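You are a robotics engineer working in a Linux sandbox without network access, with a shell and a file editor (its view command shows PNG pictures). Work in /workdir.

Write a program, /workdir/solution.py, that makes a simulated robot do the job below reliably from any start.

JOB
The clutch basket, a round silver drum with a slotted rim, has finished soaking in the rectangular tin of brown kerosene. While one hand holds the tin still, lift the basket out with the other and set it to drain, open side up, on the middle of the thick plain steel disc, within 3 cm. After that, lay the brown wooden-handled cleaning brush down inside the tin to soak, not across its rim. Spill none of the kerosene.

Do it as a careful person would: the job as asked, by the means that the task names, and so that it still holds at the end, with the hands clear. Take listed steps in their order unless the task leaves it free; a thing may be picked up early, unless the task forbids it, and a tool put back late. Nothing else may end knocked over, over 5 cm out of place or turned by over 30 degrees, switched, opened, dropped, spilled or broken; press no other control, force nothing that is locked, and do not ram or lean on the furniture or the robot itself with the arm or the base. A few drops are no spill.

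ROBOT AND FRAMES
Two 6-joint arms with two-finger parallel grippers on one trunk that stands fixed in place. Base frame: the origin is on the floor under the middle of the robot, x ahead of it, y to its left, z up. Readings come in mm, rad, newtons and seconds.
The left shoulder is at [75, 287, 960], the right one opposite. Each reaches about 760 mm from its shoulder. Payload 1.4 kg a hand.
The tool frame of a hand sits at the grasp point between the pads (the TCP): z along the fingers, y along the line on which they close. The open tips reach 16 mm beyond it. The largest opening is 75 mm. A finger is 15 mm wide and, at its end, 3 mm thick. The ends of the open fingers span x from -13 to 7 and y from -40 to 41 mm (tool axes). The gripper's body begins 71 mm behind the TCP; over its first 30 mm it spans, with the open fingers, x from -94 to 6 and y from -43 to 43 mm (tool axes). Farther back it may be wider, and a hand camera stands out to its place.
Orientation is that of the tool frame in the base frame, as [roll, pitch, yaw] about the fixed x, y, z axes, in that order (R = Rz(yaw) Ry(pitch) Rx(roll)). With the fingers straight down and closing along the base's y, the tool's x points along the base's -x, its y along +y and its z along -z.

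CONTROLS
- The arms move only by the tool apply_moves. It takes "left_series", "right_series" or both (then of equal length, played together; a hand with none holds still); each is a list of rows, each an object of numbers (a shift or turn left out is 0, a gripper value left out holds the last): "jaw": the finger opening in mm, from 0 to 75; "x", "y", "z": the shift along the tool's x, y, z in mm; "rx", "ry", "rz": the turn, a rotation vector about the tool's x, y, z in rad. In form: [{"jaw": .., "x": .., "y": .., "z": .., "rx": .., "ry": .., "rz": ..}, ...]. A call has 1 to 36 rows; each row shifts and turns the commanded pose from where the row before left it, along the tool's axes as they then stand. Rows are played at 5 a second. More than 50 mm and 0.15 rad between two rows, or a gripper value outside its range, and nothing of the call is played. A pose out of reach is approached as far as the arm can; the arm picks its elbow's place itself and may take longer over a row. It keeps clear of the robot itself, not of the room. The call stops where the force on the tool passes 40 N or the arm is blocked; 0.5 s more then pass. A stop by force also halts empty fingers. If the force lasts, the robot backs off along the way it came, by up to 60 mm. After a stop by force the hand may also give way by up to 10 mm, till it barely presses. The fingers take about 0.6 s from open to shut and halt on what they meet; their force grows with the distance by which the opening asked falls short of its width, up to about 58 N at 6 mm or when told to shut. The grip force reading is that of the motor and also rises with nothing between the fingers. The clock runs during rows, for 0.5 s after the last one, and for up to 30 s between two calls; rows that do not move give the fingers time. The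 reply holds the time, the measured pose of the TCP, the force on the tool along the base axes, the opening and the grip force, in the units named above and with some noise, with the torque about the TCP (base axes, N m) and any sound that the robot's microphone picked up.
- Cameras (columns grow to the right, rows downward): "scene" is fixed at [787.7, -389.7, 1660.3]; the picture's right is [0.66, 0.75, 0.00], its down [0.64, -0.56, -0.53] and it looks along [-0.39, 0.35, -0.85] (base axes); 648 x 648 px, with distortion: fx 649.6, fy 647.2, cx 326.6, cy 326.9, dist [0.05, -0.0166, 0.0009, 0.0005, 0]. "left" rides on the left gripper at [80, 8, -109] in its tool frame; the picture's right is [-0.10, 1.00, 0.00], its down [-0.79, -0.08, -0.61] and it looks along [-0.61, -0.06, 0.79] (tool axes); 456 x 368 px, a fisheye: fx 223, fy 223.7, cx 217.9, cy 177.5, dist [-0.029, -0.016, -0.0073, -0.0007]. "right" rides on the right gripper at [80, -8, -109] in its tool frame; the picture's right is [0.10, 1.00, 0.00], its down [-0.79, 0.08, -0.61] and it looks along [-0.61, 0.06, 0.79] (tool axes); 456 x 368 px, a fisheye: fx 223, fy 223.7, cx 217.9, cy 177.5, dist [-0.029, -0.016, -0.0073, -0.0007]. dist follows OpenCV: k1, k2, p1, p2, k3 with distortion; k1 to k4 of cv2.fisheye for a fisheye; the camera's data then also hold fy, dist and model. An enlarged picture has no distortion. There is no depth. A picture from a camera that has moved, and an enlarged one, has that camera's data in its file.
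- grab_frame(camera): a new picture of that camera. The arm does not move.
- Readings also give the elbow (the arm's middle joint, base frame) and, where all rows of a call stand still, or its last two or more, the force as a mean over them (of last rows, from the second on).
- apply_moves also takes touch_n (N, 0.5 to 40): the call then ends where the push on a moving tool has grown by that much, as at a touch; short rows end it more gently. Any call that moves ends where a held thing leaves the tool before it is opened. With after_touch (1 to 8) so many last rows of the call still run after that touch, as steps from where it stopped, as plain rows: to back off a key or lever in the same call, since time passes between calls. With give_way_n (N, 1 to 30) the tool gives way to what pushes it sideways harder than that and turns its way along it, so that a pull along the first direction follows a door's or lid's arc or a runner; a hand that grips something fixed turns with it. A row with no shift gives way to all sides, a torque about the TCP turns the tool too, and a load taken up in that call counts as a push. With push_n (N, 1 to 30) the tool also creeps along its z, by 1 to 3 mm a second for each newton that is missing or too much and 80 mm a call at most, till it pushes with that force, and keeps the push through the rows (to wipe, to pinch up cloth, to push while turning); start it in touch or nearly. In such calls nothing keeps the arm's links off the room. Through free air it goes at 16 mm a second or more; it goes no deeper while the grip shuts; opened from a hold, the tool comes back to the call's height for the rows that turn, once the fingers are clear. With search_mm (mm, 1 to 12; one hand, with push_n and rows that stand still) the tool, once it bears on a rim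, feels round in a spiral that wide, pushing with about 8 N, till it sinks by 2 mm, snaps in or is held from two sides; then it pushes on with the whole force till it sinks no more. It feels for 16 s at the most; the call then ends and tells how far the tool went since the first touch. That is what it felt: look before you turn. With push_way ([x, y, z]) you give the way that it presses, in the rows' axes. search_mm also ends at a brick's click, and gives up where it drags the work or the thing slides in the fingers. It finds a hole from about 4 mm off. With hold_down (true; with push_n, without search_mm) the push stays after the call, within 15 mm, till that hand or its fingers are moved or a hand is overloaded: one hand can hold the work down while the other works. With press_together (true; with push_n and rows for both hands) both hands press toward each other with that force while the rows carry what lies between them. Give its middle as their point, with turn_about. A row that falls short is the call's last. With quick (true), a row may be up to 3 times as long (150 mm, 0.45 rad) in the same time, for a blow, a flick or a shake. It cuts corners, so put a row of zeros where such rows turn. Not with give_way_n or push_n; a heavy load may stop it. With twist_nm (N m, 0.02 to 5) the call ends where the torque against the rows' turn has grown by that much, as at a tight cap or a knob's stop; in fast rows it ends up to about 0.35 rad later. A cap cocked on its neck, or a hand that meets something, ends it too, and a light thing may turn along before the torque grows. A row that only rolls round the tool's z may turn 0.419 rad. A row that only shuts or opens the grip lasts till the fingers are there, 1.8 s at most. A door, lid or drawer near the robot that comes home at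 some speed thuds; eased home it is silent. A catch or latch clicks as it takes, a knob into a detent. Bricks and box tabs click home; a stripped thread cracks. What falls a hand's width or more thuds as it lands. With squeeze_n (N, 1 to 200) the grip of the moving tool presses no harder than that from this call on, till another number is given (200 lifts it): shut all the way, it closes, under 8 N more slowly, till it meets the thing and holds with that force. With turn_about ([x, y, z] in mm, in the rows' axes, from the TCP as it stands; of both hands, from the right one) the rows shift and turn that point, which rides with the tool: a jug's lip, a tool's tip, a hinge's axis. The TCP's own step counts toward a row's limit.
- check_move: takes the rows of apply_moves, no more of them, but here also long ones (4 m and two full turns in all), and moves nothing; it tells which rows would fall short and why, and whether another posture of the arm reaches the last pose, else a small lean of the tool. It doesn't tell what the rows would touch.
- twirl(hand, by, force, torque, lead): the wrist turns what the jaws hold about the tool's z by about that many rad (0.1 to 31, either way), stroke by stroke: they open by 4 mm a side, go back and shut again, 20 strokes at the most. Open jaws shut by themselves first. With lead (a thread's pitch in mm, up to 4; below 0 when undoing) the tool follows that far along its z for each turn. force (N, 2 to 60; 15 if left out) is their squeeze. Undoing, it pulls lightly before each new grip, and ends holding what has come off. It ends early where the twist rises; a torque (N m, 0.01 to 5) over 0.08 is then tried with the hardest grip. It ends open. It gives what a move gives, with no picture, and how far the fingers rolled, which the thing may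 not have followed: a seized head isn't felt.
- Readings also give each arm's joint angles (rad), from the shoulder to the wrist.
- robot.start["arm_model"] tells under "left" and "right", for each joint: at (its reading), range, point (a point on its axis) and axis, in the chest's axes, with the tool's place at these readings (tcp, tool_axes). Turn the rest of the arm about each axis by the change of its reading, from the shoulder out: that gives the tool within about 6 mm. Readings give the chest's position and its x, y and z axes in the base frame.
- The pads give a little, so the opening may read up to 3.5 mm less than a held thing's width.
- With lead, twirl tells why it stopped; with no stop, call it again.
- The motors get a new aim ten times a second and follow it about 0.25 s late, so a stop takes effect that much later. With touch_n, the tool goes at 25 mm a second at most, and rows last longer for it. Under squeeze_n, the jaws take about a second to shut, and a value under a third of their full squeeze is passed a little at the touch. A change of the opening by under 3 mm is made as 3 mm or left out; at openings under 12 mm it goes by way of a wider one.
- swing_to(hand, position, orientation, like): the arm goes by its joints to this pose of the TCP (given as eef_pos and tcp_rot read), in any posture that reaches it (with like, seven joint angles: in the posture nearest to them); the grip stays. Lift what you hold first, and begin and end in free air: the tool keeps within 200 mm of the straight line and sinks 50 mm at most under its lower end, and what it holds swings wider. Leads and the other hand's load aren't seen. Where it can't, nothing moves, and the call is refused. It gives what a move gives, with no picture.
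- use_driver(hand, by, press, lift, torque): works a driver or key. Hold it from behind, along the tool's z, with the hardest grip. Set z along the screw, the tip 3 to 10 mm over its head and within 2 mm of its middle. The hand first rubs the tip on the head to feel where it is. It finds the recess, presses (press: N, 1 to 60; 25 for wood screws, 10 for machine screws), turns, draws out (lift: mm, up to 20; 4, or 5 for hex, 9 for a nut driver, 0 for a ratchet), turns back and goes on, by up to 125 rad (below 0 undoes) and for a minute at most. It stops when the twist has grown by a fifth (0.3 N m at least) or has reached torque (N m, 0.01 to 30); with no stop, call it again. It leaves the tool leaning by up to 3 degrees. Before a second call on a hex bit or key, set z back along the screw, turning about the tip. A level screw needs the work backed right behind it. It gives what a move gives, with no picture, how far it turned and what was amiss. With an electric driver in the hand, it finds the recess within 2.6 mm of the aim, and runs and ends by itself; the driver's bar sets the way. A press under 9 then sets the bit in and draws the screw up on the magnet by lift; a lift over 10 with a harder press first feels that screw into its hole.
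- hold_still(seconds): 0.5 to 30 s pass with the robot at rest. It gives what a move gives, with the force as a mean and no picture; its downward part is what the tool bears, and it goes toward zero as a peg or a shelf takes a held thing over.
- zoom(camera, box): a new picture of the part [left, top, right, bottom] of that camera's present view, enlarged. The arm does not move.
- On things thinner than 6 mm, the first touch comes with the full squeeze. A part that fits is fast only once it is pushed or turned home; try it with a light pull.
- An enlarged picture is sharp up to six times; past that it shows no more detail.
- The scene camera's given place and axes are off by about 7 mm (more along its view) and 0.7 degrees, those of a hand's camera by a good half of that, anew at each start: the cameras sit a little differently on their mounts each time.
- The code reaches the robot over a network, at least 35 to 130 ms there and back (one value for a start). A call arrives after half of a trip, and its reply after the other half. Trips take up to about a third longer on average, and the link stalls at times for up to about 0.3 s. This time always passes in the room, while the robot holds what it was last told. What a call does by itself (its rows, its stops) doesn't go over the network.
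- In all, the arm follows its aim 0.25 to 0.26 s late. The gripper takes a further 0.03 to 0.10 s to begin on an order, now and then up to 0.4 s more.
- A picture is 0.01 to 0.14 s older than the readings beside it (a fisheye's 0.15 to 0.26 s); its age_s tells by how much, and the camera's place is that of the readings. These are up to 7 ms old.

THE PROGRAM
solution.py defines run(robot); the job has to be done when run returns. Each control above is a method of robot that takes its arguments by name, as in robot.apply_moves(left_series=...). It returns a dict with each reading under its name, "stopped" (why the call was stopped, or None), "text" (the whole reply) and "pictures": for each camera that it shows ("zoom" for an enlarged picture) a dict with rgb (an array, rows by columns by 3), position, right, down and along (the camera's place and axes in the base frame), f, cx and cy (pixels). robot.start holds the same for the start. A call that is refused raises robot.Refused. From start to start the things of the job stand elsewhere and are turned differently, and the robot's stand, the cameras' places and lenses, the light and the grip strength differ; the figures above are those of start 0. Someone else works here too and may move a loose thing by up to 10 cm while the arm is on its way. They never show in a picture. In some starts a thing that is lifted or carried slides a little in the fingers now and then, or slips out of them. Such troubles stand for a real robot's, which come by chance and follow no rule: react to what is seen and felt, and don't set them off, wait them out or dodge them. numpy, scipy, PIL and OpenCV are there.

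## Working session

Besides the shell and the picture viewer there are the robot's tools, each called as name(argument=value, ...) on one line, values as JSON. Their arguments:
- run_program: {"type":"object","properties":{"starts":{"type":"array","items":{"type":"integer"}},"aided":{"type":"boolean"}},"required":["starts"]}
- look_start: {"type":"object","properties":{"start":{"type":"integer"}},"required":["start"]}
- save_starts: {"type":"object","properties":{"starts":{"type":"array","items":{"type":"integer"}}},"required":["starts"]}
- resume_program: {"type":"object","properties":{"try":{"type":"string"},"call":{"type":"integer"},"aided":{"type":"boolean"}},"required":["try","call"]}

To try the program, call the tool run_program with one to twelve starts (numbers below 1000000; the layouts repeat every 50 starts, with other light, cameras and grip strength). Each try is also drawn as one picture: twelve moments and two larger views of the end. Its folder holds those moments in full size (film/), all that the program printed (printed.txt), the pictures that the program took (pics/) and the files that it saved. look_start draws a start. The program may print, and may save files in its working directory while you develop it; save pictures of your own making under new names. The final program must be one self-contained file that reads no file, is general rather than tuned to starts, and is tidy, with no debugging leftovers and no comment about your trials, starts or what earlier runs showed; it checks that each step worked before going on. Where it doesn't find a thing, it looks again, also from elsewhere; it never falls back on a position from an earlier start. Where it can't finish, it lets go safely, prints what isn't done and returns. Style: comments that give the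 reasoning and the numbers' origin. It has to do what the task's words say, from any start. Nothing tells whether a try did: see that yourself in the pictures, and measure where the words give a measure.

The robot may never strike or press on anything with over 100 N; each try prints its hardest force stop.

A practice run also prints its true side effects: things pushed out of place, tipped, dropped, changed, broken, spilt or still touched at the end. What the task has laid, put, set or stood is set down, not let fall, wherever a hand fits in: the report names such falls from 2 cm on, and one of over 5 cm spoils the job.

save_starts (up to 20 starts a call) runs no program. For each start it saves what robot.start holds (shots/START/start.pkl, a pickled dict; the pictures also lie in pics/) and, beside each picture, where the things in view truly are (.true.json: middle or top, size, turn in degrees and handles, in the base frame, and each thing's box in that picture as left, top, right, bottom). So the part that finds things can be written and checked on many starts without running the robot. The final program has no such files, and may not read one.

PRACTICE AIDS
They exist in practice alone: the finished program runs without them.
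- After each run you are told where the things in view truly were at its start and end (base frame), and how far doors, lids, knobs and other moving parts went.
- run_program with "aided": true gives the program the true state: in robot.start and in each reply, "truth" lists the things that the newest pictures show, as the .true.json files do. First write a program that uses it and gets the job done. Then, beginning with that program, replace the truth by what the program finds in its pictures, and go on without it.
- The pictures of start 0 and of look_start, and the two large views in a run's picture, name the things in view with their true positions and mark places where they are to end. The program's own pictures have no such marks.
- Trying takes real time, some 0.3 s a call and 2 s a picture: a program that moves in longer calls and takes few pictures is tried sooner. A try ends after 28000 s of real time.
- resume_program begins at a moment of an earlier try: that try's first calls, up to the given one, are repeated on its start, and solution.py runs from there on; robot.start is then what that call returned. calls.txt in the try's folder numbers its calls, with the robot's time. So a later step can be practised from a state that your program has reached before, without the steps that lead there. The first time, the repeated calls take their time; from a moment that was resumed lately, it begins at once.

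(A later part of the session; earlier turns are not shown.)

```bash
cd /workdir; ls; ls dev src; wc -l src/*.py; cat src/10_geometry.py
```

```text
__pycache__
dev
pics
runs
shots
solution.py
src
start0
dev:
a.png
b.png
ba.py
base.py
build.sh
edit.py
exp1.py
exp2.py
exp3.py
exp4.py
exp5.py
exp6.py
fake.py
fit.py
full.py
geo.py
helds.pkl
kin.py
lag.py
lag2.py
lib.py
m0.png
m18.png
m27.png
m36.png
m9.png
mk_tins.py
model.py
mont.py
moved.py
o1.txt
o2.txt
p1.txt
p2.txt
plan.py
plan2.py
resume.py
show.py
src_v1
src_v2
src_v3
src_v4
src_v5
steps.py
sum.py
sweep.py
sweep26.pkl
sweep5.pkl
sweep8.pkl
t_basket.py
t_plan.py
t_rec.py
t_scene.py
tab.py
tb_k40.npy
tb_kero.npy
tb_old.npy
tb_step.npy
tin_truth.pkl
tin_truth.py
tin_truth.txt
tinbench.py
tinbench2.py
tinbench3.py
tincal.py
tinlib.py
tinref.pkl
tinref.py
tinref2.py
tins.pkl
tinshow.py
wrap.py
wrong.py
x.py

src:
10_geometry.py
20_vision.py
30_hand.py
40_job.py
  152 src/10_geometry.py
  386 src/20_vision.py
  307 src/30_hand.py
  534 src/40_job.py
 1379 total
import contextlib
import functools
import itertools
from collections import namedtuple

import cv2
import numpy as np
from scipy.linalg import block_diag
from scipy.spatial.transform import Rotation

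# Sizes of the things in mm, measured on enlarged pictures. A thing's pose is a 4 x 4 matrix
# in the base frame, with its origin in the middle of its top.
BENCH_Z = 760.0
TIN_HALF = np.array([84.2, 104.0])      # to the middle of the rolled rim; the long side is y
TIN_HEIGHT = 75.0
TIN_FLOOR = 4.0                         # inner floor above the bench
KEROSENE_DEPTH = 39.0                   # with the basket in it
KEROSENE_DROP = 6.0                     # when the basket is taken out
BASKET_HEIGHT = 43.0
BASKET_RADIUS = 67.0                    # of the gear ring at its foot
TAB_RADII = (58.3, 63.0)                # the slotted rim: twelve tabs, 17 degrees wide
TAB_ANGLES = np.arange(15, 360, 30)
TAB_HEIGHT = 24.0                       # above the basket's floor
DISC_RADIUS = 59.0
DISC_HEIGHT = 26.0
BRUSH_HEIGHT = 12.5                     # of the handle's top, lying on the bench
HANDLE_THICKNESS = 11.0
# Half-width along the handle up to the ferrule, and along the ferrule; x points to the bristles.
HANDLE_PROFILE = np.array([[-86, 0], [-86, 3.9], [-81.5, 8.5], [-65.7, 10.8], [-32.8, 10.7],
                           [-1.4, 7.7], [13.9, 10.6], [24.9, 22.5], [34.9, 26.6], [45.4, 26.3]])
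FERRULE_PROFILE = np.array([[46, 27], [79, 27]])
# With the splayed bristles, as far out as they are stiff enough to catch on a wall.
BRUSH_OUTLINE = np.array([(x, side * y, 0) for side in (-1, 1)
                          for x, y in (*HANDLE_PROFILE, (118, 37))])

CAMERA = (80, 0, -109)                  # a hand's camera in its tool frame
WORK_AREA = ((280, 800), (-600, 600))   # x and y of the part of the bench that the arms reach
CLEAR_Z = 900.0                         # a basket held at this height passes 25 mm over the tin


class Trouble(Exception):
    """A step cannot be finished."""


class OutOfReach(Trouble):
    """None of the planned poses can be reached."""


# ---------------------------------------------------------------------------------- poses

def shift(x=0.0, y=0.0, z=0.0):
    pose = np.eye(4)
    pose[:3, 3] = x, y, z
    return pose


def spin(vector):
    """Pose that turns by a rotation vector (rad)."""
    pose = np.eye(4)
    pose[:3, :3] = cv2.Rodrigues(np.asarray(vector, float))[0]
    return pose


def turn(x=0.0, y=0.0, z=0.0):
    """Pose that turns by a rotation vector in degrees."""
    return spin(np.radians([x, y, z]))


def inverse(pose):
    return np.linalg.inv(pose)


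def place(pose, points):
    return np.asarray(points, float) @ pose[:3, :3].T + pose[:3, 3]


def nudge(pose, step, pivot):
    """The pose turned by step[3:] about the pivot and shifted by step[:3], in base axes."""
    return shift(*(pivot + step[:3])) @ spin(step[3:]) @ shift(*-pivot) @ pose


def difference(a, b):
    """Shift (mm) and turn (rad) in base axes that take pose a to pose b."""
    return np.r_[b[:3, 3] - a[:3, 3], Rotation.from_matrix(b[:3, :3] @ a[:3, :3].T).as_rotvec()]


def between(a, b, part):
    return nudge(a, difference(a, b) * part, a[:3, 3])


def apart(a, b):
    """Level distance between two poses."""
    return np.linalg.norm(a[:2, 3] - b[:2, 3])


def heading(pose):
    return np.degrees(np.arctan2(pose[1, 0], pose[0, 0]))


def angle(a, b):
    """Degrees by which two poses are turned against each other."""
    return np.degrees(np.linalg.norm(difference(a, b)[3:]))


def raised(pose, height):
    return shift(z=height) @ pose


def around(pose, reach):
    return [(middle - reach, middle + reach) for middle in pose[:2, 3]]


def overlap(area, other):
    return all(low < top and bottom < high for (low, high), (bottom, top) in zip(area, other))


def pointing(tilt):
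    """Tool axes with upright pads closing along y, the fingers tilted from down toward x."""
    return turn(y=180 - tilt)


def azimuth(tool):
    """The way that a hand faces, in degrees left of straight ahead."""
    return np.degrees(np.arctan2(-tool[0, 1], tool[1, 1]))


def lean(pose):
    """Degrees by which a thing's z axis, or a hand's fingers, are off the vertical."""
    return np.degrees(np.arccos(min(abs(pose[2, 2]), 1)))


def levelled(pose):
    """A thing's pose set upright by the smallest turn."""
    axis = np.cross(pose[:3, 2], (0, 0, 1))
    upright = axis / (np.linalg.norm(axis) + 1e-9) * np.radians(lean(pose))
    return nudge(pose, np.r_[0, 0, 0, upright], pose[:3, 3])


def beside_tin(tin, points):
    """Level distance of points from the tin's wall (below 0 inside), and height over its rim."""
    local = place(inverse(tin), points)
    over = np.abs(local[..., :2]) - TIN_HALF
    return np.linalg.norm(np.maximum(over, 0), axis=-1) + np.minimum(over.max(-1), 0), local[..., 2]


def tin_gap(tin, points, side=0):
    """Distance of points from the tin's walls.

    With a side (1 outside, -1 inside), a point on the other side counts by its height alone.
    """
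    level, height = beside_tin(tin, points)
    return np.where(level * side < 0, height, np.hypot(level, np.maximum(height, 0)))
```

```bash
cd /workdir; cat src/20_vision.py
```

```text
# --------------------------------------------------------------------------------- seeing

# Kinds of edge: a thin bright line; a step bright on its inner side; any step; a line or a step.
RIDGE, BRIGHT, ANY, EITHER = range(4)
# Points on a thing's edges, their outward normals, the kind of edge, and whether it is seen
# always (0), only from behind (-1) or only from the front (1).
Shape = namedtuple("Shape", "points normals kinds facing")
# How well a shape fits (0 to 1), its pose, and the true pose of the hand that saw it.
Sighting = namedtuple("Sighting", "merit pose tool")
# How a thing can come to rest: its top's height, its pitch, what it is on or in if that is not
# the bench, and by how much it must fit better than the usual ways to be believed.
Rest = namedtuple("Rest", "height pitch support handicap", defaults=(0, None, 0))
MISHAP = 0.1


def make_shape(rows):
    points, normals, kinds, facing = map(np.array, zip(*rows))
    return Shape(points.astype(float), normals.astype(float), kinds, facing)


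def radial(degrees):
    return np.array([np.cos(np.radians(degrees)), np.sin(np.radians(degrees)), 0.0])


@functools.lru_cache
def tin_shape(kerosene_depth):
    """The rim, and the dark kerosene's edge on those walls whose inner side is seen.

    The near rim is a bright line. The far one is only the end of the wall behind it, and so
    foreshortened in a hand's picture that it takes the kerosene's edge to fix the distance.
    """
    (a, b), corner = TIN_HALF, 9.0
    rim = [(np.sign(out) * (a - corner, b - corner, 0) + corner * out, out)
           for out in map(radial, (45, 135, 225, 315))]
    for sign in (-1, 1):
        rim += [((sign * a, y, 0), (sign, 0, 0)) for y in np.linspace(corner - b, b - corner, 25)]
        rim += [((x, sign * b, 0), (0, sign, 0)) for x in np.linspace(corner - a, a - corner, 21)]
    rows = []
    for point, out in np.array(rim):
        rows += [(point, out, RIDGE, 1), (point + 0.8 * out + (0, 0, 0.8), out, EITHER, -1),
                 (point - 2.2 * out - (0, 0, TIN_HEIGHT - kerosene_depth), -out, BRIGHT, 1)]
    return make_shape(rows)


def basket_shape():
    """The tabs' tops. Only their far edges count: a near one has the tab's side behind it."""
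    rows, (inner, outer) = [], TAB_RADII
    for tab in TAB_ANGLES:
        for out in map(radial, tab + np.array([-6, 0, 6])):
            rows += [(outer * out, out, BRIGHT, -1), (inner * out, -out, BRIGHT, -1)]
        for sign, z in itertools.product((-1, 1), (0, -2)):
            end = tab + 8.5 * sign
            rows.append((radial(end) * (inner + outer) / 2 + (0, 0, z), radial(end + 90 * sign),
                         BRIGHT, -1))
    # The dark bore in the hub tells the basket from the disc, which is as wide as its rim.
    rows += [(10.8 * out - (0, 0, 19), -out, BRIGHT, 0) for out in map(radial, range(0, 360, 30))]
    return make_shape(rows)


def disc_shape():
    return make_shape([(DISC_RADIUS * out, out, BRIGHT, 0) for out in map(radial, range(0, 360, 5))])


def brush_shape():
    """Outline of handle and ferrule: the upper edge all round, the lower one where it shows."""
    rows = []
    for profile, top in ((HANDLE_PROFILE, 0), (FERRULE_PROFILE, 1)):
        for (a, b), side in itertools.product(zip(profile, profile[1:]), (-1, 1)):
            length = np.linalg.norm(b - a)
            out = np.array([a[1] - b[1], side * (b[0] - a[0]), 0]) / length
            count = int(length / 4) + 1
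            for part in (np.arange(count) + 0.5) / count:
                x, y = a + (b - a) * part
                rows += [((x, side * y, top), out, ANY, 0),
                         ((x, side * y, -top - HANDLE_THICKNESS), out, ANY, 1)]
    # The hanging hole and the ferrule's two bright bands fix the place along the brush.
    rows += [(2.8 * out - (73.4, 0, 0), -out, BRIGHT, 0) for out in map(radial, range(0, 360, 45))]
    rows += [((x, y, 2.2), (1, 0, 0), RIDGE, 0) for x in (50.3, 74) for y in np.linspace(-24, 24, 9)]
    return make_shape(rows)


def spread(level=0.0, height=0.0, tilt=0.0, yaw=0.0):
    """How far a pose may be off (mm and degrees). Each column is a nudge of one deviation."""
    return np.diag([level, level, height, *np.radians([tilt, tilt, yaw])])


class View:
    """A picture with its camera. A hand's camera is put where that hand truly is."""

    def __init__(self, picture, hand=None):
        self.picture, self.hand = picture, hand
        self.camera = shift(*picture["position"])
        self.camera[:3, :3] = np.transpose([picture[k] for k in ("right", "down", "along")])
        self.tool, self.doubt = self.camera, spread(height=12)  # the scene camera's error
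        rgb = picture["rgb"].astype(np.float32)
        # In logarithms an edge's strength does not depend on the light or the colour cast.
        self.colour = cv2.GaussianBlur(np.log(rgb + 20), (0, 0), 0.7)
        self.open = np.ones(rgb.shape[:2], np.uint8)
        if hand:
            self.tool, self.doubt = hand.pose, hand.doubt
            self.camera = hand.pose @ inverse(hand.read) @ self.camera
            self.hide_gripper()
        self.open = cv2.erode(self.open, np.ones((7, 7)), borderValue=0)

    def hide(self, points):
        """Leave out what lies behind the hull of these points."""
        outline = cv2.convexHull(self.project(points).round().astype(np.int32))
        cv2.fillConvexPoly(self.open, outline, 0)

    def hide_gripper(self):
        """Leave out the fisheye's black corners, the fingers and the gripper's body."""
        rows, columns = np.indices(self.open.shape)
        self.open[np.hypot(columns - self.picture["cx"], rows - self.picture["cy"])
                  > 0.99 * self.picture["f"]] = 0
        spheres = hand_spheres(self.hand.opening)
        finger = spheres[spheres[:, 2] > -70, :3]
        self.hide(place(self.tool, spheres[(spheres[:, 2] < -70) & (spheres[:, 0] < 10), :3]))
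        for side in (-1, 1):
            outer = finger[finger[:, 1] * side > 0]
            pad = outer * (1, 0, 1) + (0, side * self.hand.opening / 2, 0)
            self.hide(place(self.tool, np.r_[outer, pad]))

    def project(self, points):
        picture = self.picture
        x, y, z = np.moveaxis((points - self.camera[:3, 3]) @ self.camera[:3, :3], -1, 0)
        if picture.get("model") == "fisheye":
            radius = np.hypot(x, y) + 1e-9
            theta = np.minimum(np.arctan2(radius, z), 1.3)      # the polynomial folds back later
            scale = theta * np.polyval([*picture["dist"][::-1], 1], theta ** 2) / radius
            x, y = x * scale, y * scale
        else:
            x, y = x / np.maximum(z, 1), y / np.maximum(z, 1)
            k1, k2, p1, p2, k3 = picture.get("dist", np.zeros(5))
            square = np.minimum(x * x + y * y, 1.5)
            scale = np.polyval([k3, k2, k1, 1], square)
            x, y = (x * scale + 2 * p1 * x * y + p2 * (square + 2 * x * x),
                    y * scale + 2 * p2 * x * y + p1 * (square + 2 * y * y))
        return np.stack([picture["f"] * x + picture["cx"],
                         picture.get("fy", picture["f"]) * y + picture["cy"]], -1)

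    def shows(self, points, tin=None):
        """Which points are in the picture and hidden neither by the gripper nor by the tin."""
        shown = sample(self.open, self.project(points), cv2.BORDER_CONSTANT) > 0
        if tin is not None:
            # Follow the sight line up to the rim's height: it must not pass through a wall.
            sight = self.camera[:3, 3] - points
            part = np.clip((tin[2, 3] + 2 - points[..., 2]) / np.maximum(sight[..., 2], 1), 0, 1)
            start, height = beside_tin(tin, points)
            for share in (0.33, 0.67, 1):
                level = beside_tin(tin, points + sight * (share * part)[..., None])[0]
                shown &= (height > -3) | (level * np.sign(start) > 3)
        return shown


def sample(image, pixels, border=cv2.BORDER_REPLICATE):
    grid = np.float32(pixels).reshape(-1, pixels.shape[-2], 2)
    values = cv2.remap(image, grid, None, cv2.INTER_LINEAR, borderMode=border)
    return values.reshape(pixels.shape[:-1] + image.shape[2:])


def edge_responses(colour_at):
    """Strength of each kind of edge, from the colours at offsets (px) along its normal."""
    def grey(colour):
        return (colour[..., 1] + colour[..., 2]) / 2    # kerosene is dark in green and blue
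    change = colour_at(-1) - colour_at(1)
    step = grey(change)
    flanks = np.maximum(grey(colour_at(-2.5)), grey(colour_at(2.5)))
    # A rim may be barely brighter than its wall; the step behind it helps then.
    ridge = 1.5 * (grey(colour_at(0)) - flanks) + 0.25 * np.abs(step)
    # Brown wood can be as bright as the grey bench: red against blue tells them apart.
    tinted = 0.6 * np.abs(step) + 1.5 * np.abs(change[..., 0] - change[..., 2])
    return ridge, step, tinted, np.maximum(ridge, tinted)


def find_edges(view, pixels, across, kinds, reach):
    """Offset (px) and strength (0 to 1) of the best edge within reach across each point."""
    offsets = np.arange(-reach, reach + 0.1, 0.5)
    response = np.choose(kinds[:, None], edge_responses(
        lambda k: sample(view.colour, pixels[:, None] + (offsets + k)[:, None] * across[:, None])))
    response = response * np.exp(-0.5 * (offsets / (1.2 * reach)) ** 2)
    rows, peak = np.arange(len(pixels)), np.clip(response.argmax(1), 1, len(offsets) - 2)
    a, b, c = (response[rows, peak + k] for k in (-1, 0, 1))
    fraction = np.clip((c - a) / np.maximum(2 * (2 * b - a - c), 1e-6), -1, 1)
    return offsets[peak] + 0.5 * fraction, np.clip(b / 0.3, 0, 1)


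def track(view, shape, guess, doubt, amounts, tin):
    """Pull a shape onto the picture's edges, looking less far in each round.

    A nudge of the thing and one about the TCP, for the hand's error, are both solved for, in
    amounts of their doubts. These decide which of the two takes up what is seen. The tin's pose
    tells what its walls hide; it is None where the shape is the tin's own.
    """
    tcp, score, seen = view.tool[:3, 3], 0.0, 0.0
    for reach in (12, 9, 6, 4, 3, 2, 2):
        nudges = doubt @ amounts
        pose = nudge(nudge(guess, nudges[:6], guess[:3, 3]), nudges[6:], tcp)
        points, normals = place(pose, shape.points), shape.normals @ pose[:3, :3].T
        sight = view.camera[:3, 3] - points
        front = (sight * normals).sum(1) / np.linalg.norm(sight, axis=1)
        turned_to_us = shape.facing * (front - 0.1) >= 0
        used = turned_to_us & view.shows(points, pose if tin is None else tin)
        seen = used.sum() / turned_to_us.sum()
        if used.sum() < 12:
            return amounts, 0.0, 0.0
        points, normals = points[used], normals[used]
        pixels = view.project(points)
        slopes = np.stack([view.project(points + axis) - pixels for axis in np.eye(3)], -1)
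        along = np.einsum("nij,nj->ni", slopes, np.cross(normals, pose[:3, 2]))
        across = along[:, ::-1] * (1, -1) / (np.linalg.norm(along, axis=1)[:, None] + 1e-9)
        gain = np.einsum("ni,nij->nj", across, slopes)
        outward = np.where((gain * normals).sum(1) < 0, -1, 1)[:, None]
        across, gain = across * outward, gain * outward
        offsets, strength = find_edges(view, pixels, across, shape.kinds[used], reach)
        jacobian = np.c_[gain, np.cross(points - pose[:3, 3], gain),
                         gain, np.cross(points - tcp, gain)] @ doubt
        step = np.zeros(len(amounts))
        for _ in range(4):
            # Stray edges lose their weight; neighbouring points are not independent, hence / 3.
            misses = offsets - jacobian @ step
            weights = strength / (1 + (4 * misses / reach) ** 2) ** 2 / max(0.7, reach / 4) ** 2 / 3
            step = np.linalg.solve(jacobian.T @ (jacobian * weights[:, None]) + np.eye(len(step)),
                                   jacobian.T @ (weights * offsets) - amounts)
        amounts = amounts + step
        # An edge may be missed by a pixel, and by the 0.8 mm to which the shapes are known.
        slack = np.hypot(1, 0.8 * np.linalg.norm(gain, axis=1))
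        score = np.mean(strength * np.exp(-((offsets - jacobian @ step) / slack) ** 2))
    # Seen from afar and edge-on, an outline shrinks to some pixels and would fit any clutter.
    size = cv2.contourArea(cv2.convexHull(np.float32(pixels)))
    return amounts, score * min(size / 1000, 1), seen


def fit(view, shape, guess, thing_doubt, tin=None, tries=1):
    """Best of some tracks from scattered starts. Straying far from the guess costs merit.

    The last starts lie round the best so far, which may have one side on a wrong edge.
    """
    doubt = block_diag(thing_doubt, view.doubt)
    scatter = np.random.default_rng(0).normal(size=(tries, doubt.shape[1]))
    scatter[0] = 0
    best, best_merit = None, -np.inf
    for number, start in enumerate(scatter):
        start = best + 0.5 * start if number > 0.7 * tries else 0.85 * start
        amounts, score, seen = track(view, shape, guess, doubt, start, tin)
        merit = score * np.sqrt(seen) - 0.002 * amounts @ amounts
        if merit > best_merit:
            best, best_merit = amounts, merit
    nudges = doubt @ best
    hand_error = nudge(np.eye(4), nudges[6:], view.tool[:3, 3])
    return Sighting(best_merit, nudge(guess, nudges[:6], guess[:3, 3]), inverse(hand_error) @ view.tool)


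def best_of(sightings):
    return max(sightings, key=lambda sighting: sighting.merit)


def search(view, shape, height, yaws, area, tin):
    """The six likeliest poses of a level thing with its top at this height, anywhere in the area.

    The picture is redrawn as seen from above on that level, where the outline has its true
    size; its edges then vote for each place on a 2.5 mm grid and each yaw.
    """
    cell = 2.5
    margin = int(np.linalg.norm(shape.points, axis=1).max() / cell) + 2
    (x0, x1), (y0, y1) = area
    xs = x0 + cell * np.arange(-margin, (x1 - x0) // cell + margin, 0.5)
    ys = y0 + cell * np.arange(-margin, (y1 - y0) // cell + margin, 0.5)
    plane = np.stack([*np.meshgrid(xs, ys), np.full((len(ys), len(xs)), height)], -1)
    top = sample(view.colour, view.project(plane))
    shown = view.shows(plane[::2, ::2], tin)
    grid = np.moveaxis(np.indices(top.shape[:2], np.float32)[::-1], 0, -1)
    responses = [edge_responses(lambda k: sample(top, grid + np.float32(k * radial(way)[:2])))
                 for way in range(0, 360, 20)]
    votes = {}
    for way, kind in itertools.product(range(18), set(shape.kinds)):
        # Taking off the response along the edge keeps clutter from voting for everything.
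        along = np.maximum(responses[(way + 4) % 18][kind], responses[(way + 14) % 18][kind])
        strength = np.clip((responses[way][kind] - np.maximum(along, 0)) / 0.25, 0, 1)
        strength = cv2.dilate(np.float32(strength), np.ones((5, 5)))[::2, ::2]
        votes[way, kind] = np.where(shown, strength, np.float32(0.25))
    level = shape.points[:, 2] > -1
    rows, columns = np.subtract(shown.shape, 2 * margin)
    best, best_yaw = np.zeros((rows, columns), np.float32), np.zeros((rows, columns))
    for yaw in yaws:
        steps = np.rint(place(turn(z=yaw), shape.points[level]) / cell).astype(int) + margin
        normals = place(turn(z=yaw), shape.normals[level])
        ways = np.rint(np.degrees(np.arctan2(normals[:, 1], normals[:, 0])) / 20).astype(int) % 18
        total = sum(votes[way, kind][j:j + rows, i:i + columns]
                    for (i, j, _), way, kind in zip(steps, ways, shape.kinds[level]))
        best_yaw[total > best] = yaw
        best = np.maximum(best, total)
    poses = []
    for _ in range(6):
        j, i = np.unravel_index(best.argmax(), best.shape)
        poses.append(shift(x0 + i * cell, y0 + j * cell, height) @ turn(z=best_yaw[j, i]))
        cv2.circle(best, (int(i), int(j)), 8, 0, -1)
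    return poses


class Thing:
    """A thing of the job: what it looks like, and its pose as last seen."""

    def __init__(self, name, shape, rests, period, sure, bulk=None, leanings=None):
        self.name, self.shape, self.rests = name, shape, rests
        self.period = period            # it looks the same after a turn by so many degrees
        self.sure = sure                # a merit that clutter does not reach
        self.bulk = bulk                # for what is carried: points whose hull holds all of it
        self.leanings = leanings        # gives the poses in which it can lean on a tin
        self.pose, self.lost = None, True

    def spot(self, view, area, tin):
        """The best sighting of the thing: on the bench within an area, or on another thing."""
        facing = 0 if self.pose is None else heading(self.pose)
        yaws = facing + np.arange(-self.period / 2, self.period / 2, 4)
        # One track finds its way from about a degree off; a hand's tilt is unsure both ways.
        tries = 10 + int(10 * np.degrees(view.doubt[3, 3]) ** 2)
        sightings = []
        for height, pitch, support, handicap in self.rests:
            where = area
            if support:
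                if not overlap(area, around(support.pose, 60)):
                    continue
                where = around(support.pose, 60)
            guesses = [(pose, tries // 10) for pose in search(view, self.shape, height, yaws, where, tin)]
            if self.pose is not None and (not support or apart(self.pose, support.pose) < 60):
                guesses.append((shift(*self.pose[:2, 3], height) @ turn(z=facing), tries))
            # What leans or floats does so at no exact angle.
            doubt = spread(8, 4, 3, 3) if abs(pitch) > 2 else spread(level=8, yaw=3)
            for guess, count in guesses:
                sighting = fit(view, self.shape, guess @ turn(y=pitch), doubt, tin, count)
                cost = max(handicap, self.surprise(sighting.pose))
                sightings.append(sighting._replace(merit=sighting.merit - cost))
        best = best_of(sightings)
        if self.bulk is not None and best.merit < self.sure + 0.15:
            return best_of([best, self.spot_leaning(view, best.pose, tin)])
        return best

    def spot_leaning(self, view, roughly, tin):
        """A dropped thing may lean in any way: try it as it was last seen, and against the tin.

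        The latter is left to the scene camera. From low down, clutter fits too many of those poses.
        """
        guesses, known = [roughly], self.pose is not None and lean(self.pose) > 10
        if known:
            guesses.append(self.pose)
        if self.leanings and not view.hand:
            trials = [fit(view, self.shape, pose, spread(8, 5, 5, 4), tin) for pose in self.leanings(tin)]
            guesses += [trial.pose for trial in sorted(trials, key=lambda trial: -trial.merit)[:8]]
        best = best_of(fit(view, self.shape, pose, spread(8, 10, 7, 4), tin, 30) for pose in guesses)
        return best._replace(merit=best.merit - (self.surprise(best.pose) if known else MISHAP))

    def surprise(self, pose):
        """Things are seldom moved, and clutter offers many other places: they must fit better.

        The cameras disagree by up to 30 mm and 10 degrees.
        """
        known = self.pose is not None and apart(pose, self.pose) < 30 and angle(pose, self.pose) < 20
        return 0 if known else MISHAP


def leaning_baskets(tin):
    """The basket with one edge on the ground and its underside against a wall, inside or outside."""
    depth = TIN_HEIGHT - TIN_FLOOR
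    for wall, outside, tilt, along, yaw in itertools.product(
            range(4), (0, 180), (15, 25, 35, 45, 55), range(-60, 61, 20), (0, 10, 20)):
        foot = min(depth / np.sin(np.radians(tilt)), 2 * BASKET_RADIUS) * np.cos(np.radians(tilt))
        if outside or abs(along) < TIN_HALF[1 - wall % 2] - BASKET_RADIUS + 5:
            yield (tin @ turn(z=90 * wall) @ shift(TIN_HALF[wall % 2], along, -depth) @ turn(z=outside)
                   @ shift(-foot) @ turn(y=-tilt) @ shift(BASKET_RADIUS, 0, BASKET_HEIGHT) @ turn(z=yaw))


def job_things():
    ring = np.array([radial(way) for way in range(0, 360, 20)])
    basket_bulk = np.r_[ring * (TAB_RADII[1] + 3), ring * (BASKET_RADIUS + 3) - (0, 0, BASKET_HEIGHT)]
    brush_bulk = np.r_[BRUSH_OUTLINE, BRUSH_OUTLINE - (0, 0, BRUSH_HEIGHT)]
    rim, disc_top = BENCH_Z + TIN_HEIGHT, BENCH_Z + DISC_HEIGHT
    tin = Thing("tin", tin_shape(KEROSENE_DEPTH), [Rest(rim)], 180, 0.4)
    disc = Thing("disc", disc_shape(), [Rest(disc_top)], 1, 0.28)
    basket_rests = [Rest(BENCH_Z + TIN_FLOOR + BASKET_HEIGHT), Rest(disc_top + BASKET_HEIGHT, 0, disc)]
    brush_rests = [Rest(BENCH_Z + BRUSH_HEIGHT, -1),        # the ferrule lifts its head a little
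                   Rest(BENCH_Z + 27, -7, tin),             # soaking: the head floats
                   Rest(rim + BRUSH_HEIGHT, 0, tin, MISHAP),                # across the rim
                   Rest(rim - 15, 22, tin, MISHAP), Rest(rim - 32, -21, tin, MISHAP)]   # one end on it
    return (tin, Thing("basket", basket_shape(), basket_rests, 30, 0.28, basket_bulk, leaning_baskets),
            disc, Thing("brush", brush_shape(), brush_rests, 360, 0.38, brush_bulk))
```

```bash
cd /workdir; cat src/30_hand.py
```

```text
# ----------------------------------------------------------------------------------- arms

class Hand:
    """One arm with its gripper and camera. Poses going in and out are true poses.

    The motors' readings are some mm and degrees off; the camera measures that error (see
    correct), and the hand takes it into account. The soft joints trail their command by their
    friction and their load, so each joint is commanded that far ahead.
    """

    JOINTS = [0, 1, 3, 4, 5, 6]             # the third of the seven readings is not a joint
    # About 80 % of how far each joint trails in free motion: falling short is mended by one
    # more step the same way, while overshooting means crossing the whole dead band again.
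    FRICTION = np.radians([0.15, 0.6, 0.35, 0.35, 0.28, 0.28])
    MOST_LOAD = 0.14                        # rad; about twice what the basket weighs the wrist down
    FIRST_DOUBT = spread(7, 8, 4, 3)        # the readings are off by up to 20 mm and 8 degrees
    # rad: the elbow at full stretch, and the bends that leave 4 and 25 mm of reach in hand.
    ELBOW_STRETCHED, ELBOW_TIGHT, ELBOW_EASY = 0.27, 0.45, 0.85

    def __init__(self, robot, name):
        self.robot, self.name = robot, name
        self.side = 1 if name == "left" else -1
        start, model = robot.start, robot.start["arm_model"][name]
        chest = shift(*start["chest position"])
        chest[:3, :3] = np.transpose(start["chest axes"])
        self.model_angles = np.array(model["at"])[self.JOINTS]
        self.limits = np.array(model["range"])[self.JOINTS].T + [[0.01], [-0.01]]
        self.limits[0, 2] = self.ELBOW_STRETCHED
        self.pivots = place(chest, model["point"])[self.JOINTS]
        self.axes = (np.array(model["axis"]) @ chest[:3, :3].T)[self.JOINTS]
        tool = shift(*model["tcp"])
        tool[:3, :3] = Rotation.from_matrix(np.transpose(model["tool_axes"])).as_matrix()
        self.model_tool = chest @ tool
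        self.offset = np.zeros(3)           # true minus read position, base axes
        self.twist = np.zeros(3)            # the same for the orientation, by wrist joint
        self.doubt = self.FIRST_DOUBT       # how far the true pose may still be off
        self.load = np.zeros(6)             # how far gravity holds each joint off its command
        self.idle_load = self.load          # the same with empty fingers
        self.shut = False
        self.carried = None                 # the thing in the fingers
        self.held = np.eye(4)               # its pose in the tool frame
        self.way_back = []                  # poses that lead back to where it was taken from
        self.take_readings(start)
        self.command = self.read

    def take_readings(self, reply):
        self.read = shift(*reply[self.name + "_eef_pos"])
        self.read[:3, :3] = Rotation.from_euler("xyz", reply[self.name + "_tcp_rot"]).as_matrix()
        self.opening = reply[self.name + "_opening"]
        seed = np.array(reply[self.name + "_joint angles"])[self.JOINTS]
        self.angles = self.solve(self.read, seed)[0]

    def wrist_axes(self, pose):
        """The wrist turns across the arm's plane, along the fingers, and square to both."""
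        across = np.cross((0, 0, 1), pose[:3, 3] - self.pivots[0])
        across /= np.linalg.norm(across)
        return np.c_[across, pose[:3, 2], np.cross(across, pose[:3, 2])]

    def error(self, read):
        return np.r_[self.offset, self.wrist_axes(read) @ self.twist]

    @property
    def pose(self):
        return nudge(self.read, self.error(self.read), self.read[:3, 3])

    def correct(self, true_pose):
        error = difference(self.read, true_pose)
        self.offset, self.twist = error[:3], np.linalg.solve(self.wrist_axes(self.read), error[3:])
        self.doubt = spread(2, 4, 1, 1)     # what a change of posture or load adds again

    def as_read(self, pose):
        roughly = nudge(pose, -self.error(pose), pose[:3, 3])
        return nudge(pose, -self.error(roughly), pose[:3, 3])

    def forward(self, angles):
        """Tool pose at these joint angles, and its Jacobian."""
        link, pivots, axes = np.eye(4), [], []
        for pivot, axis, angle in zip(self.pivots, self.axes, angles - self.model_angles):
            pivots.append(place(link, pivot))
            axes.append(link[:3, :3] @ axis)
            joint = spin(axis * angle)
            joint[:3, 3] = pivot - joint[:3, :3] @ pivot
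            link = link @ joint
        tool = link @ self.model_tool
        return tool, np.c_[np.cross(axes, tool[:3, 3] - pivots), axes].T

    def solve(self, pose, angles):
        """Joint angles for a pose as read, by damped least squares, and the mm they miss it by."""
        weights = np.array([1, 1, 1, 200, 200, 200.0])      # a turn counts at the hand's length
        for _ in range(25):
            tool, jacobian = self.forward(angles)
            error = difference(tool, pose) * weights
            if np.linalg.norm(error) < 0.1:
                break
            jacobian = jacobian * weights[:, None]
            step = np.linalg.solve(jacobian.T @ jacobian + 20 * np.eye(6), jacobian.T @ error)
            angles = np.clip(angles + step / max(1, np.abs(step).max() / 0.5), *self.limits)
        return angles, np.linalg.norm(error)

    def ease(self, pose):
        """1 for a pose that leaves room for corrections, falling to 0 as the arm is stretched.

        It is 0, too, where a joint is within 5 degrees of its stop.
        """
        angles, short = self.solve(self.as_read(pose), self.model_angles)
        spare = min((angles - self.limits[0]).min(), (self.limits[1] - angles).min())
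        if short > 1 or spare < np.radians(5):
            return 0.0
        return np.interp(angles[2], (self.ELBOW_TIGHT, self.ELBOW_EASY), (0, 1))

    def over(self, pose, height=None):
        """A pose raised, by default clear of all things, and drawn back if the arm is too short."""
        height = max(0.0, CLEAR_Z - pose[2, 3]) if height is None else height
        most = 0.4 * (pose[2, 3] + height - BENCH_Z)        # less where things are near
        return max((shift(-back, 0, height) @ pose for back in np.linspace(0, most, 5)),
                   key=lambda above: min(self.ease(above), 0.6))

    def viewpoints(self, pose):
        """Poses from which to look at the place of a grasp or a placing, on the way down to it.

        What is carried hides the place when it is any nearer. An empty hand first stays 45 mm
        short, so that the near side of the thing is in the picture. It looks again lower down,
        with its camera still 55 mm above the tin's rim, so that it sees in.
        """
        clear = CLEAR_Z - pose[2, 3]
        if self.carried:
            return [self.over(pose, max(55.0, clear))]
        low = max(40.0, BENCH_Z + TIN_HEIGHT + 55 - place(pose, CAMERA)[2])
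        high = [self.over(shift(*-short * radial(azimuth(pose))) @ pose, max(low + 40, clear))
                for short in (45, 0)]
        return [max(high, key=lambda above: min(self.ease(above), 0.3)), self.over(pose, low)]

    def play(self, rows, **options):
        try:
            reply = self.robot.apply_moves(**{self.name + "_series": rows}, **options)
        except self.robot.Refused as refusal:
            raise Trouble(f"a move of the {self.name} hand was refused: {refusal}")
        self.take_readings(reply)
        if reply["stopped"] or "out of reach" in reply["text"]:
            self.command = self.read        # either makes the measured pose the commanded one
            raise Trouble(f"the {self.name} hand stopped short: {reply['stopped'] or 'out of reach'}")

    def drive(self, goal, speed):
        """Take the command to a goal along a straight line, easing in and out."""
        start, way = self.command, difference(self.command, goal)
        # Five rows a second; easing makes the middle rows 1.5 times the mean, hence 0.095 rad
        # to stay under the limit of 0.15.
        count = int(max(np.linalg.norm(way[:3]) * 5 / speed, np.linalg.norm(way[3:]) / 0.095)) + 1
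        parts = np.arange(count + 1) / count
        poses = [between(start, goal, part) for part in parts ** 2 * (3 - 2 * parts)]
        rows = []
        for a, b in zip(poses, poses[1:]):
            step = difference(a, b).reshape(2, 3) @ a[:3, :3]
            rows.append(dict(zip(("x", "y", "z", "rx", "ry", "rz"), map(float, step.ravel()))))
        rows.append({"x": 0.0})             # a still row lets the arm catch up before it is read
        for first in range(0, len(rows), 36):
            self.play(rows[first:first + 36])
        self.command = goal
        if self.carried and not self.grips():
            raise Trouble(f"the {self.carried.name} has left the fingers")

    def step_to(self, pose, speed):
        """One move with each joint commanded ahead; returns how far the joints then trail."""
        goal, near = self.as_read(pose), self.angles
        for part in (0.25, 0.5, 0.75):
            near = self.solve(between(self.read, goal, part), near)[0]
        angles, short = self.solve(goal, near)
        if short > 10:
            raise OutOfReach(f"the {self.name} hand does not reach that far")
        way = np.clip((angles - near) / np.radians(0.03), -1, 1)
        aim = np.clip(angles + self.load + way * self.FRICTION, *self.limits)
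        self.drive(self.forward(aim)[0], speed)
        return aim - self.angles

    def learn(self, lag):
        """In free air, what friction does not explain of a lag is load."""
        load = np.clip(self.load, lag - self.FRICTION, lag + self.FRICTION)
        self.load = np.clip(load, -self.MOST_LOAD, self.MOST_LOAD)

    def miss(self, pose):
        """Distance from a pose in mm; a turn counts as far as it moves the gripper's body."""
        return np.linalg.norm(difference(self.pose, pose) * [1, 1, 1, 100, 100, 100])

    def move(self, pose, speed=120, within=np.inf):
        """Go to a pose in free air, stepping again while it is missed by over `within` mm."""
        for _ in range(4):
            self.learn(self.step_to(pose, speed))
            if self.miss(pose) < within:
                return
        if self.miss(pose) > 12:
            raise Trouble(f"the {self.name} hand does not get to where it is sent")

    def travel(self, pose, within=3):
        """Go up, across above everything on the bench, and down to a pose."""
        if apart(self.pose, pose) > 15 or angle(self.pose, pose) > 8:
            if self.pose[2, 3] < CLEAR_Z - 8:
                self.move(self.over(self.pose), within=8)
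            swing = azimuth(pose) - azimuth(self.pose)
            if abs(swing) > 120:
                # The short way round might lead backward, through the wrist's stop.
                halfway = between(self.pose, self.over(pose), 0.5)
                halfway[:3, :3] = (turn(z=swing / 2) @ self.pose)[:3, :3]
                self.move(halfway)
            if pose[2, 3] < CLEAR_Z:
                self.move(self.over(pose))
        self.move(pose, within=within)

    def lower(self, pose):
        """Go down to a pose among things, in short steps, and stop if something is in the way.

        The arm gives about 0.4 N for each mm that it is held back: one step is 10 N at most.
        A second step to the same pose makes up for friction, but not for an obstacle.
        """
        def held_back():
            return self.miss(raised(goal, min(self.pose[2, 3] - goal[2, 3], 0)))
        start = self.pose
        count = int(self.miss(pose) / 25) + 1
        for part in np.arange(1, count + 1) / count:
            goal, load = between(start, pose, part), self.load
            self.learn(self.step_to(goal, 60))
            if 9 < held_back() < 15:
                self.learn(self.step_to(goal, 60))
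            if held_back() > 9:
                self.load = load
                raise Trouble(f"something is in the way of the {self.name} hand")
        if self.miss(pose) > 3:
            self.move(pose, 60, within=3)

    def touch_down(self, pose):
        """Go on down past a pose till something bears the hand; returns its height over the pose.

        The force reading is blurred by friction, but a soft arm that stays behind its aim
        by 5 mm is touching, and with only some 2 N.
        """
        for below in np.arange(pose[2, 3] - self.pose[2, 3] + 8, 21, 4):
            self.step_to(raised(pose, -below), 40)
            height = self.pose[2, 3] - pose[2, 3]
            if height + below > 5:
                return height
        raise Trouble(f"the {self.name} hand feels nothing under it")

    def jaws(self, opening, **options):
        self.play([{"jaw": float(opening)}, {"x": 0.0}], **options)

    def grips(self):
        """Shut on nothing the opening reads about 0; the thinnest thing held reads 3 mm."""
        return self.opening > 1.5

    def grip(self, force, widest):
        self.idle_load, self.shut = self.load, True
        self.jaws(0, squeeze_n=force)
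        if not self.grips() or self.opening > widest:
            raise Trouble(f"the {self.name} hand's grip missed (opening {self.opening:.0f} mm)")

    def release(self, opening):
        """Open. The lead for a load comes off first, or the freed hand would spring up."""
        if self.carried:
            self.carried, self.held, self.load = None, np.eye(4), self.idle_load
            self.step_to(self.pose, 40)
        self.jaws(opening)
        self.shut = False


@functools.lru_cache
def hand_spheres(opening):
    """The hand as spheres (x, y, z, radius) in the tool frame, for planning round the tin.

    The fingers are wedges: 3 mm thick at the tip and, as the hand camera shows them, 25 mm
    at the root. The camera is a 30 mm cube on a rod from the wrist.
    """
    spheres = []
    for z, back, thickness in ((14, -13, 3), (-5, -20, 6), (-25, -35, 11), (-46, -55, 18),
                               (-67, -75, 25)):
        for x, y in itertools.product(np.linspace(back, 6, 4), (-1, 1)):
            spheres.append((x, y * (opening / 2 + thickness), z, 0))
    for x, y, z in itertools.product((-94, -44, 6), (-43, -20, 0, 20, 43), (-71, -86, -101)):
        spheres.append((x, y, z, 0))
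    spheres += [(-44, 0, z, 36) for z in (-130, -170, -210)]
    spheres += [(x, 0, -109 - (80 - x) / 3, 8) for x in (0, 20, 40, 60)] + [(*CAMERA, 26)]
    return np.array(spheres, float)


def room_round(tool, opening, tin):
    """Least gap to the tin's walls as the hand comes straight down to a pose.

    All but the fingers must also stay above the bench and out of the kerosene.
    """
    spheres = hand_spheres(opening)
    middles, radii = place(tool, spheres[:, :3]), spheres[:, 3]
    fingers = spheres[:, 2] > -70
    side = fingers * np.sign(beside_tin(tin, tool[:3, 3])[0])       # both on the TCP's side
    to_walls = min((tin_gap(tin, middles + (0, 0, up), side) - radii).min() for up in (0, 20, 40, 60))
    ground = BENCH_Z + KEROSENE_DEPTH * (beside_tin(tin, middles)[0] < 0)
    return min(to_walls, (middles[:, 2] - radii - ground)[~fingers].min())


def room_between(tool, other_tool):
    """Least gap between two hands."""
    spheres = hand_spheres(30)
    gaps = place(tool, spheres[:, :3])[:, None] - place(other_tool, spheres[:, :3])
    return (np.linalg.norm(gaps, axis=2) - spheres[:, 3] - spheres[:, 3, None]).min()


def standing(tilt):
    """A tilted tool above the origin, with the lowest edge of its fingertips at height 0."""
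    return raised(pointing(tilt), -place(pointing(tilt), [(-13, 0, 16), (7, 0, 16)])[:, 2].min())
```

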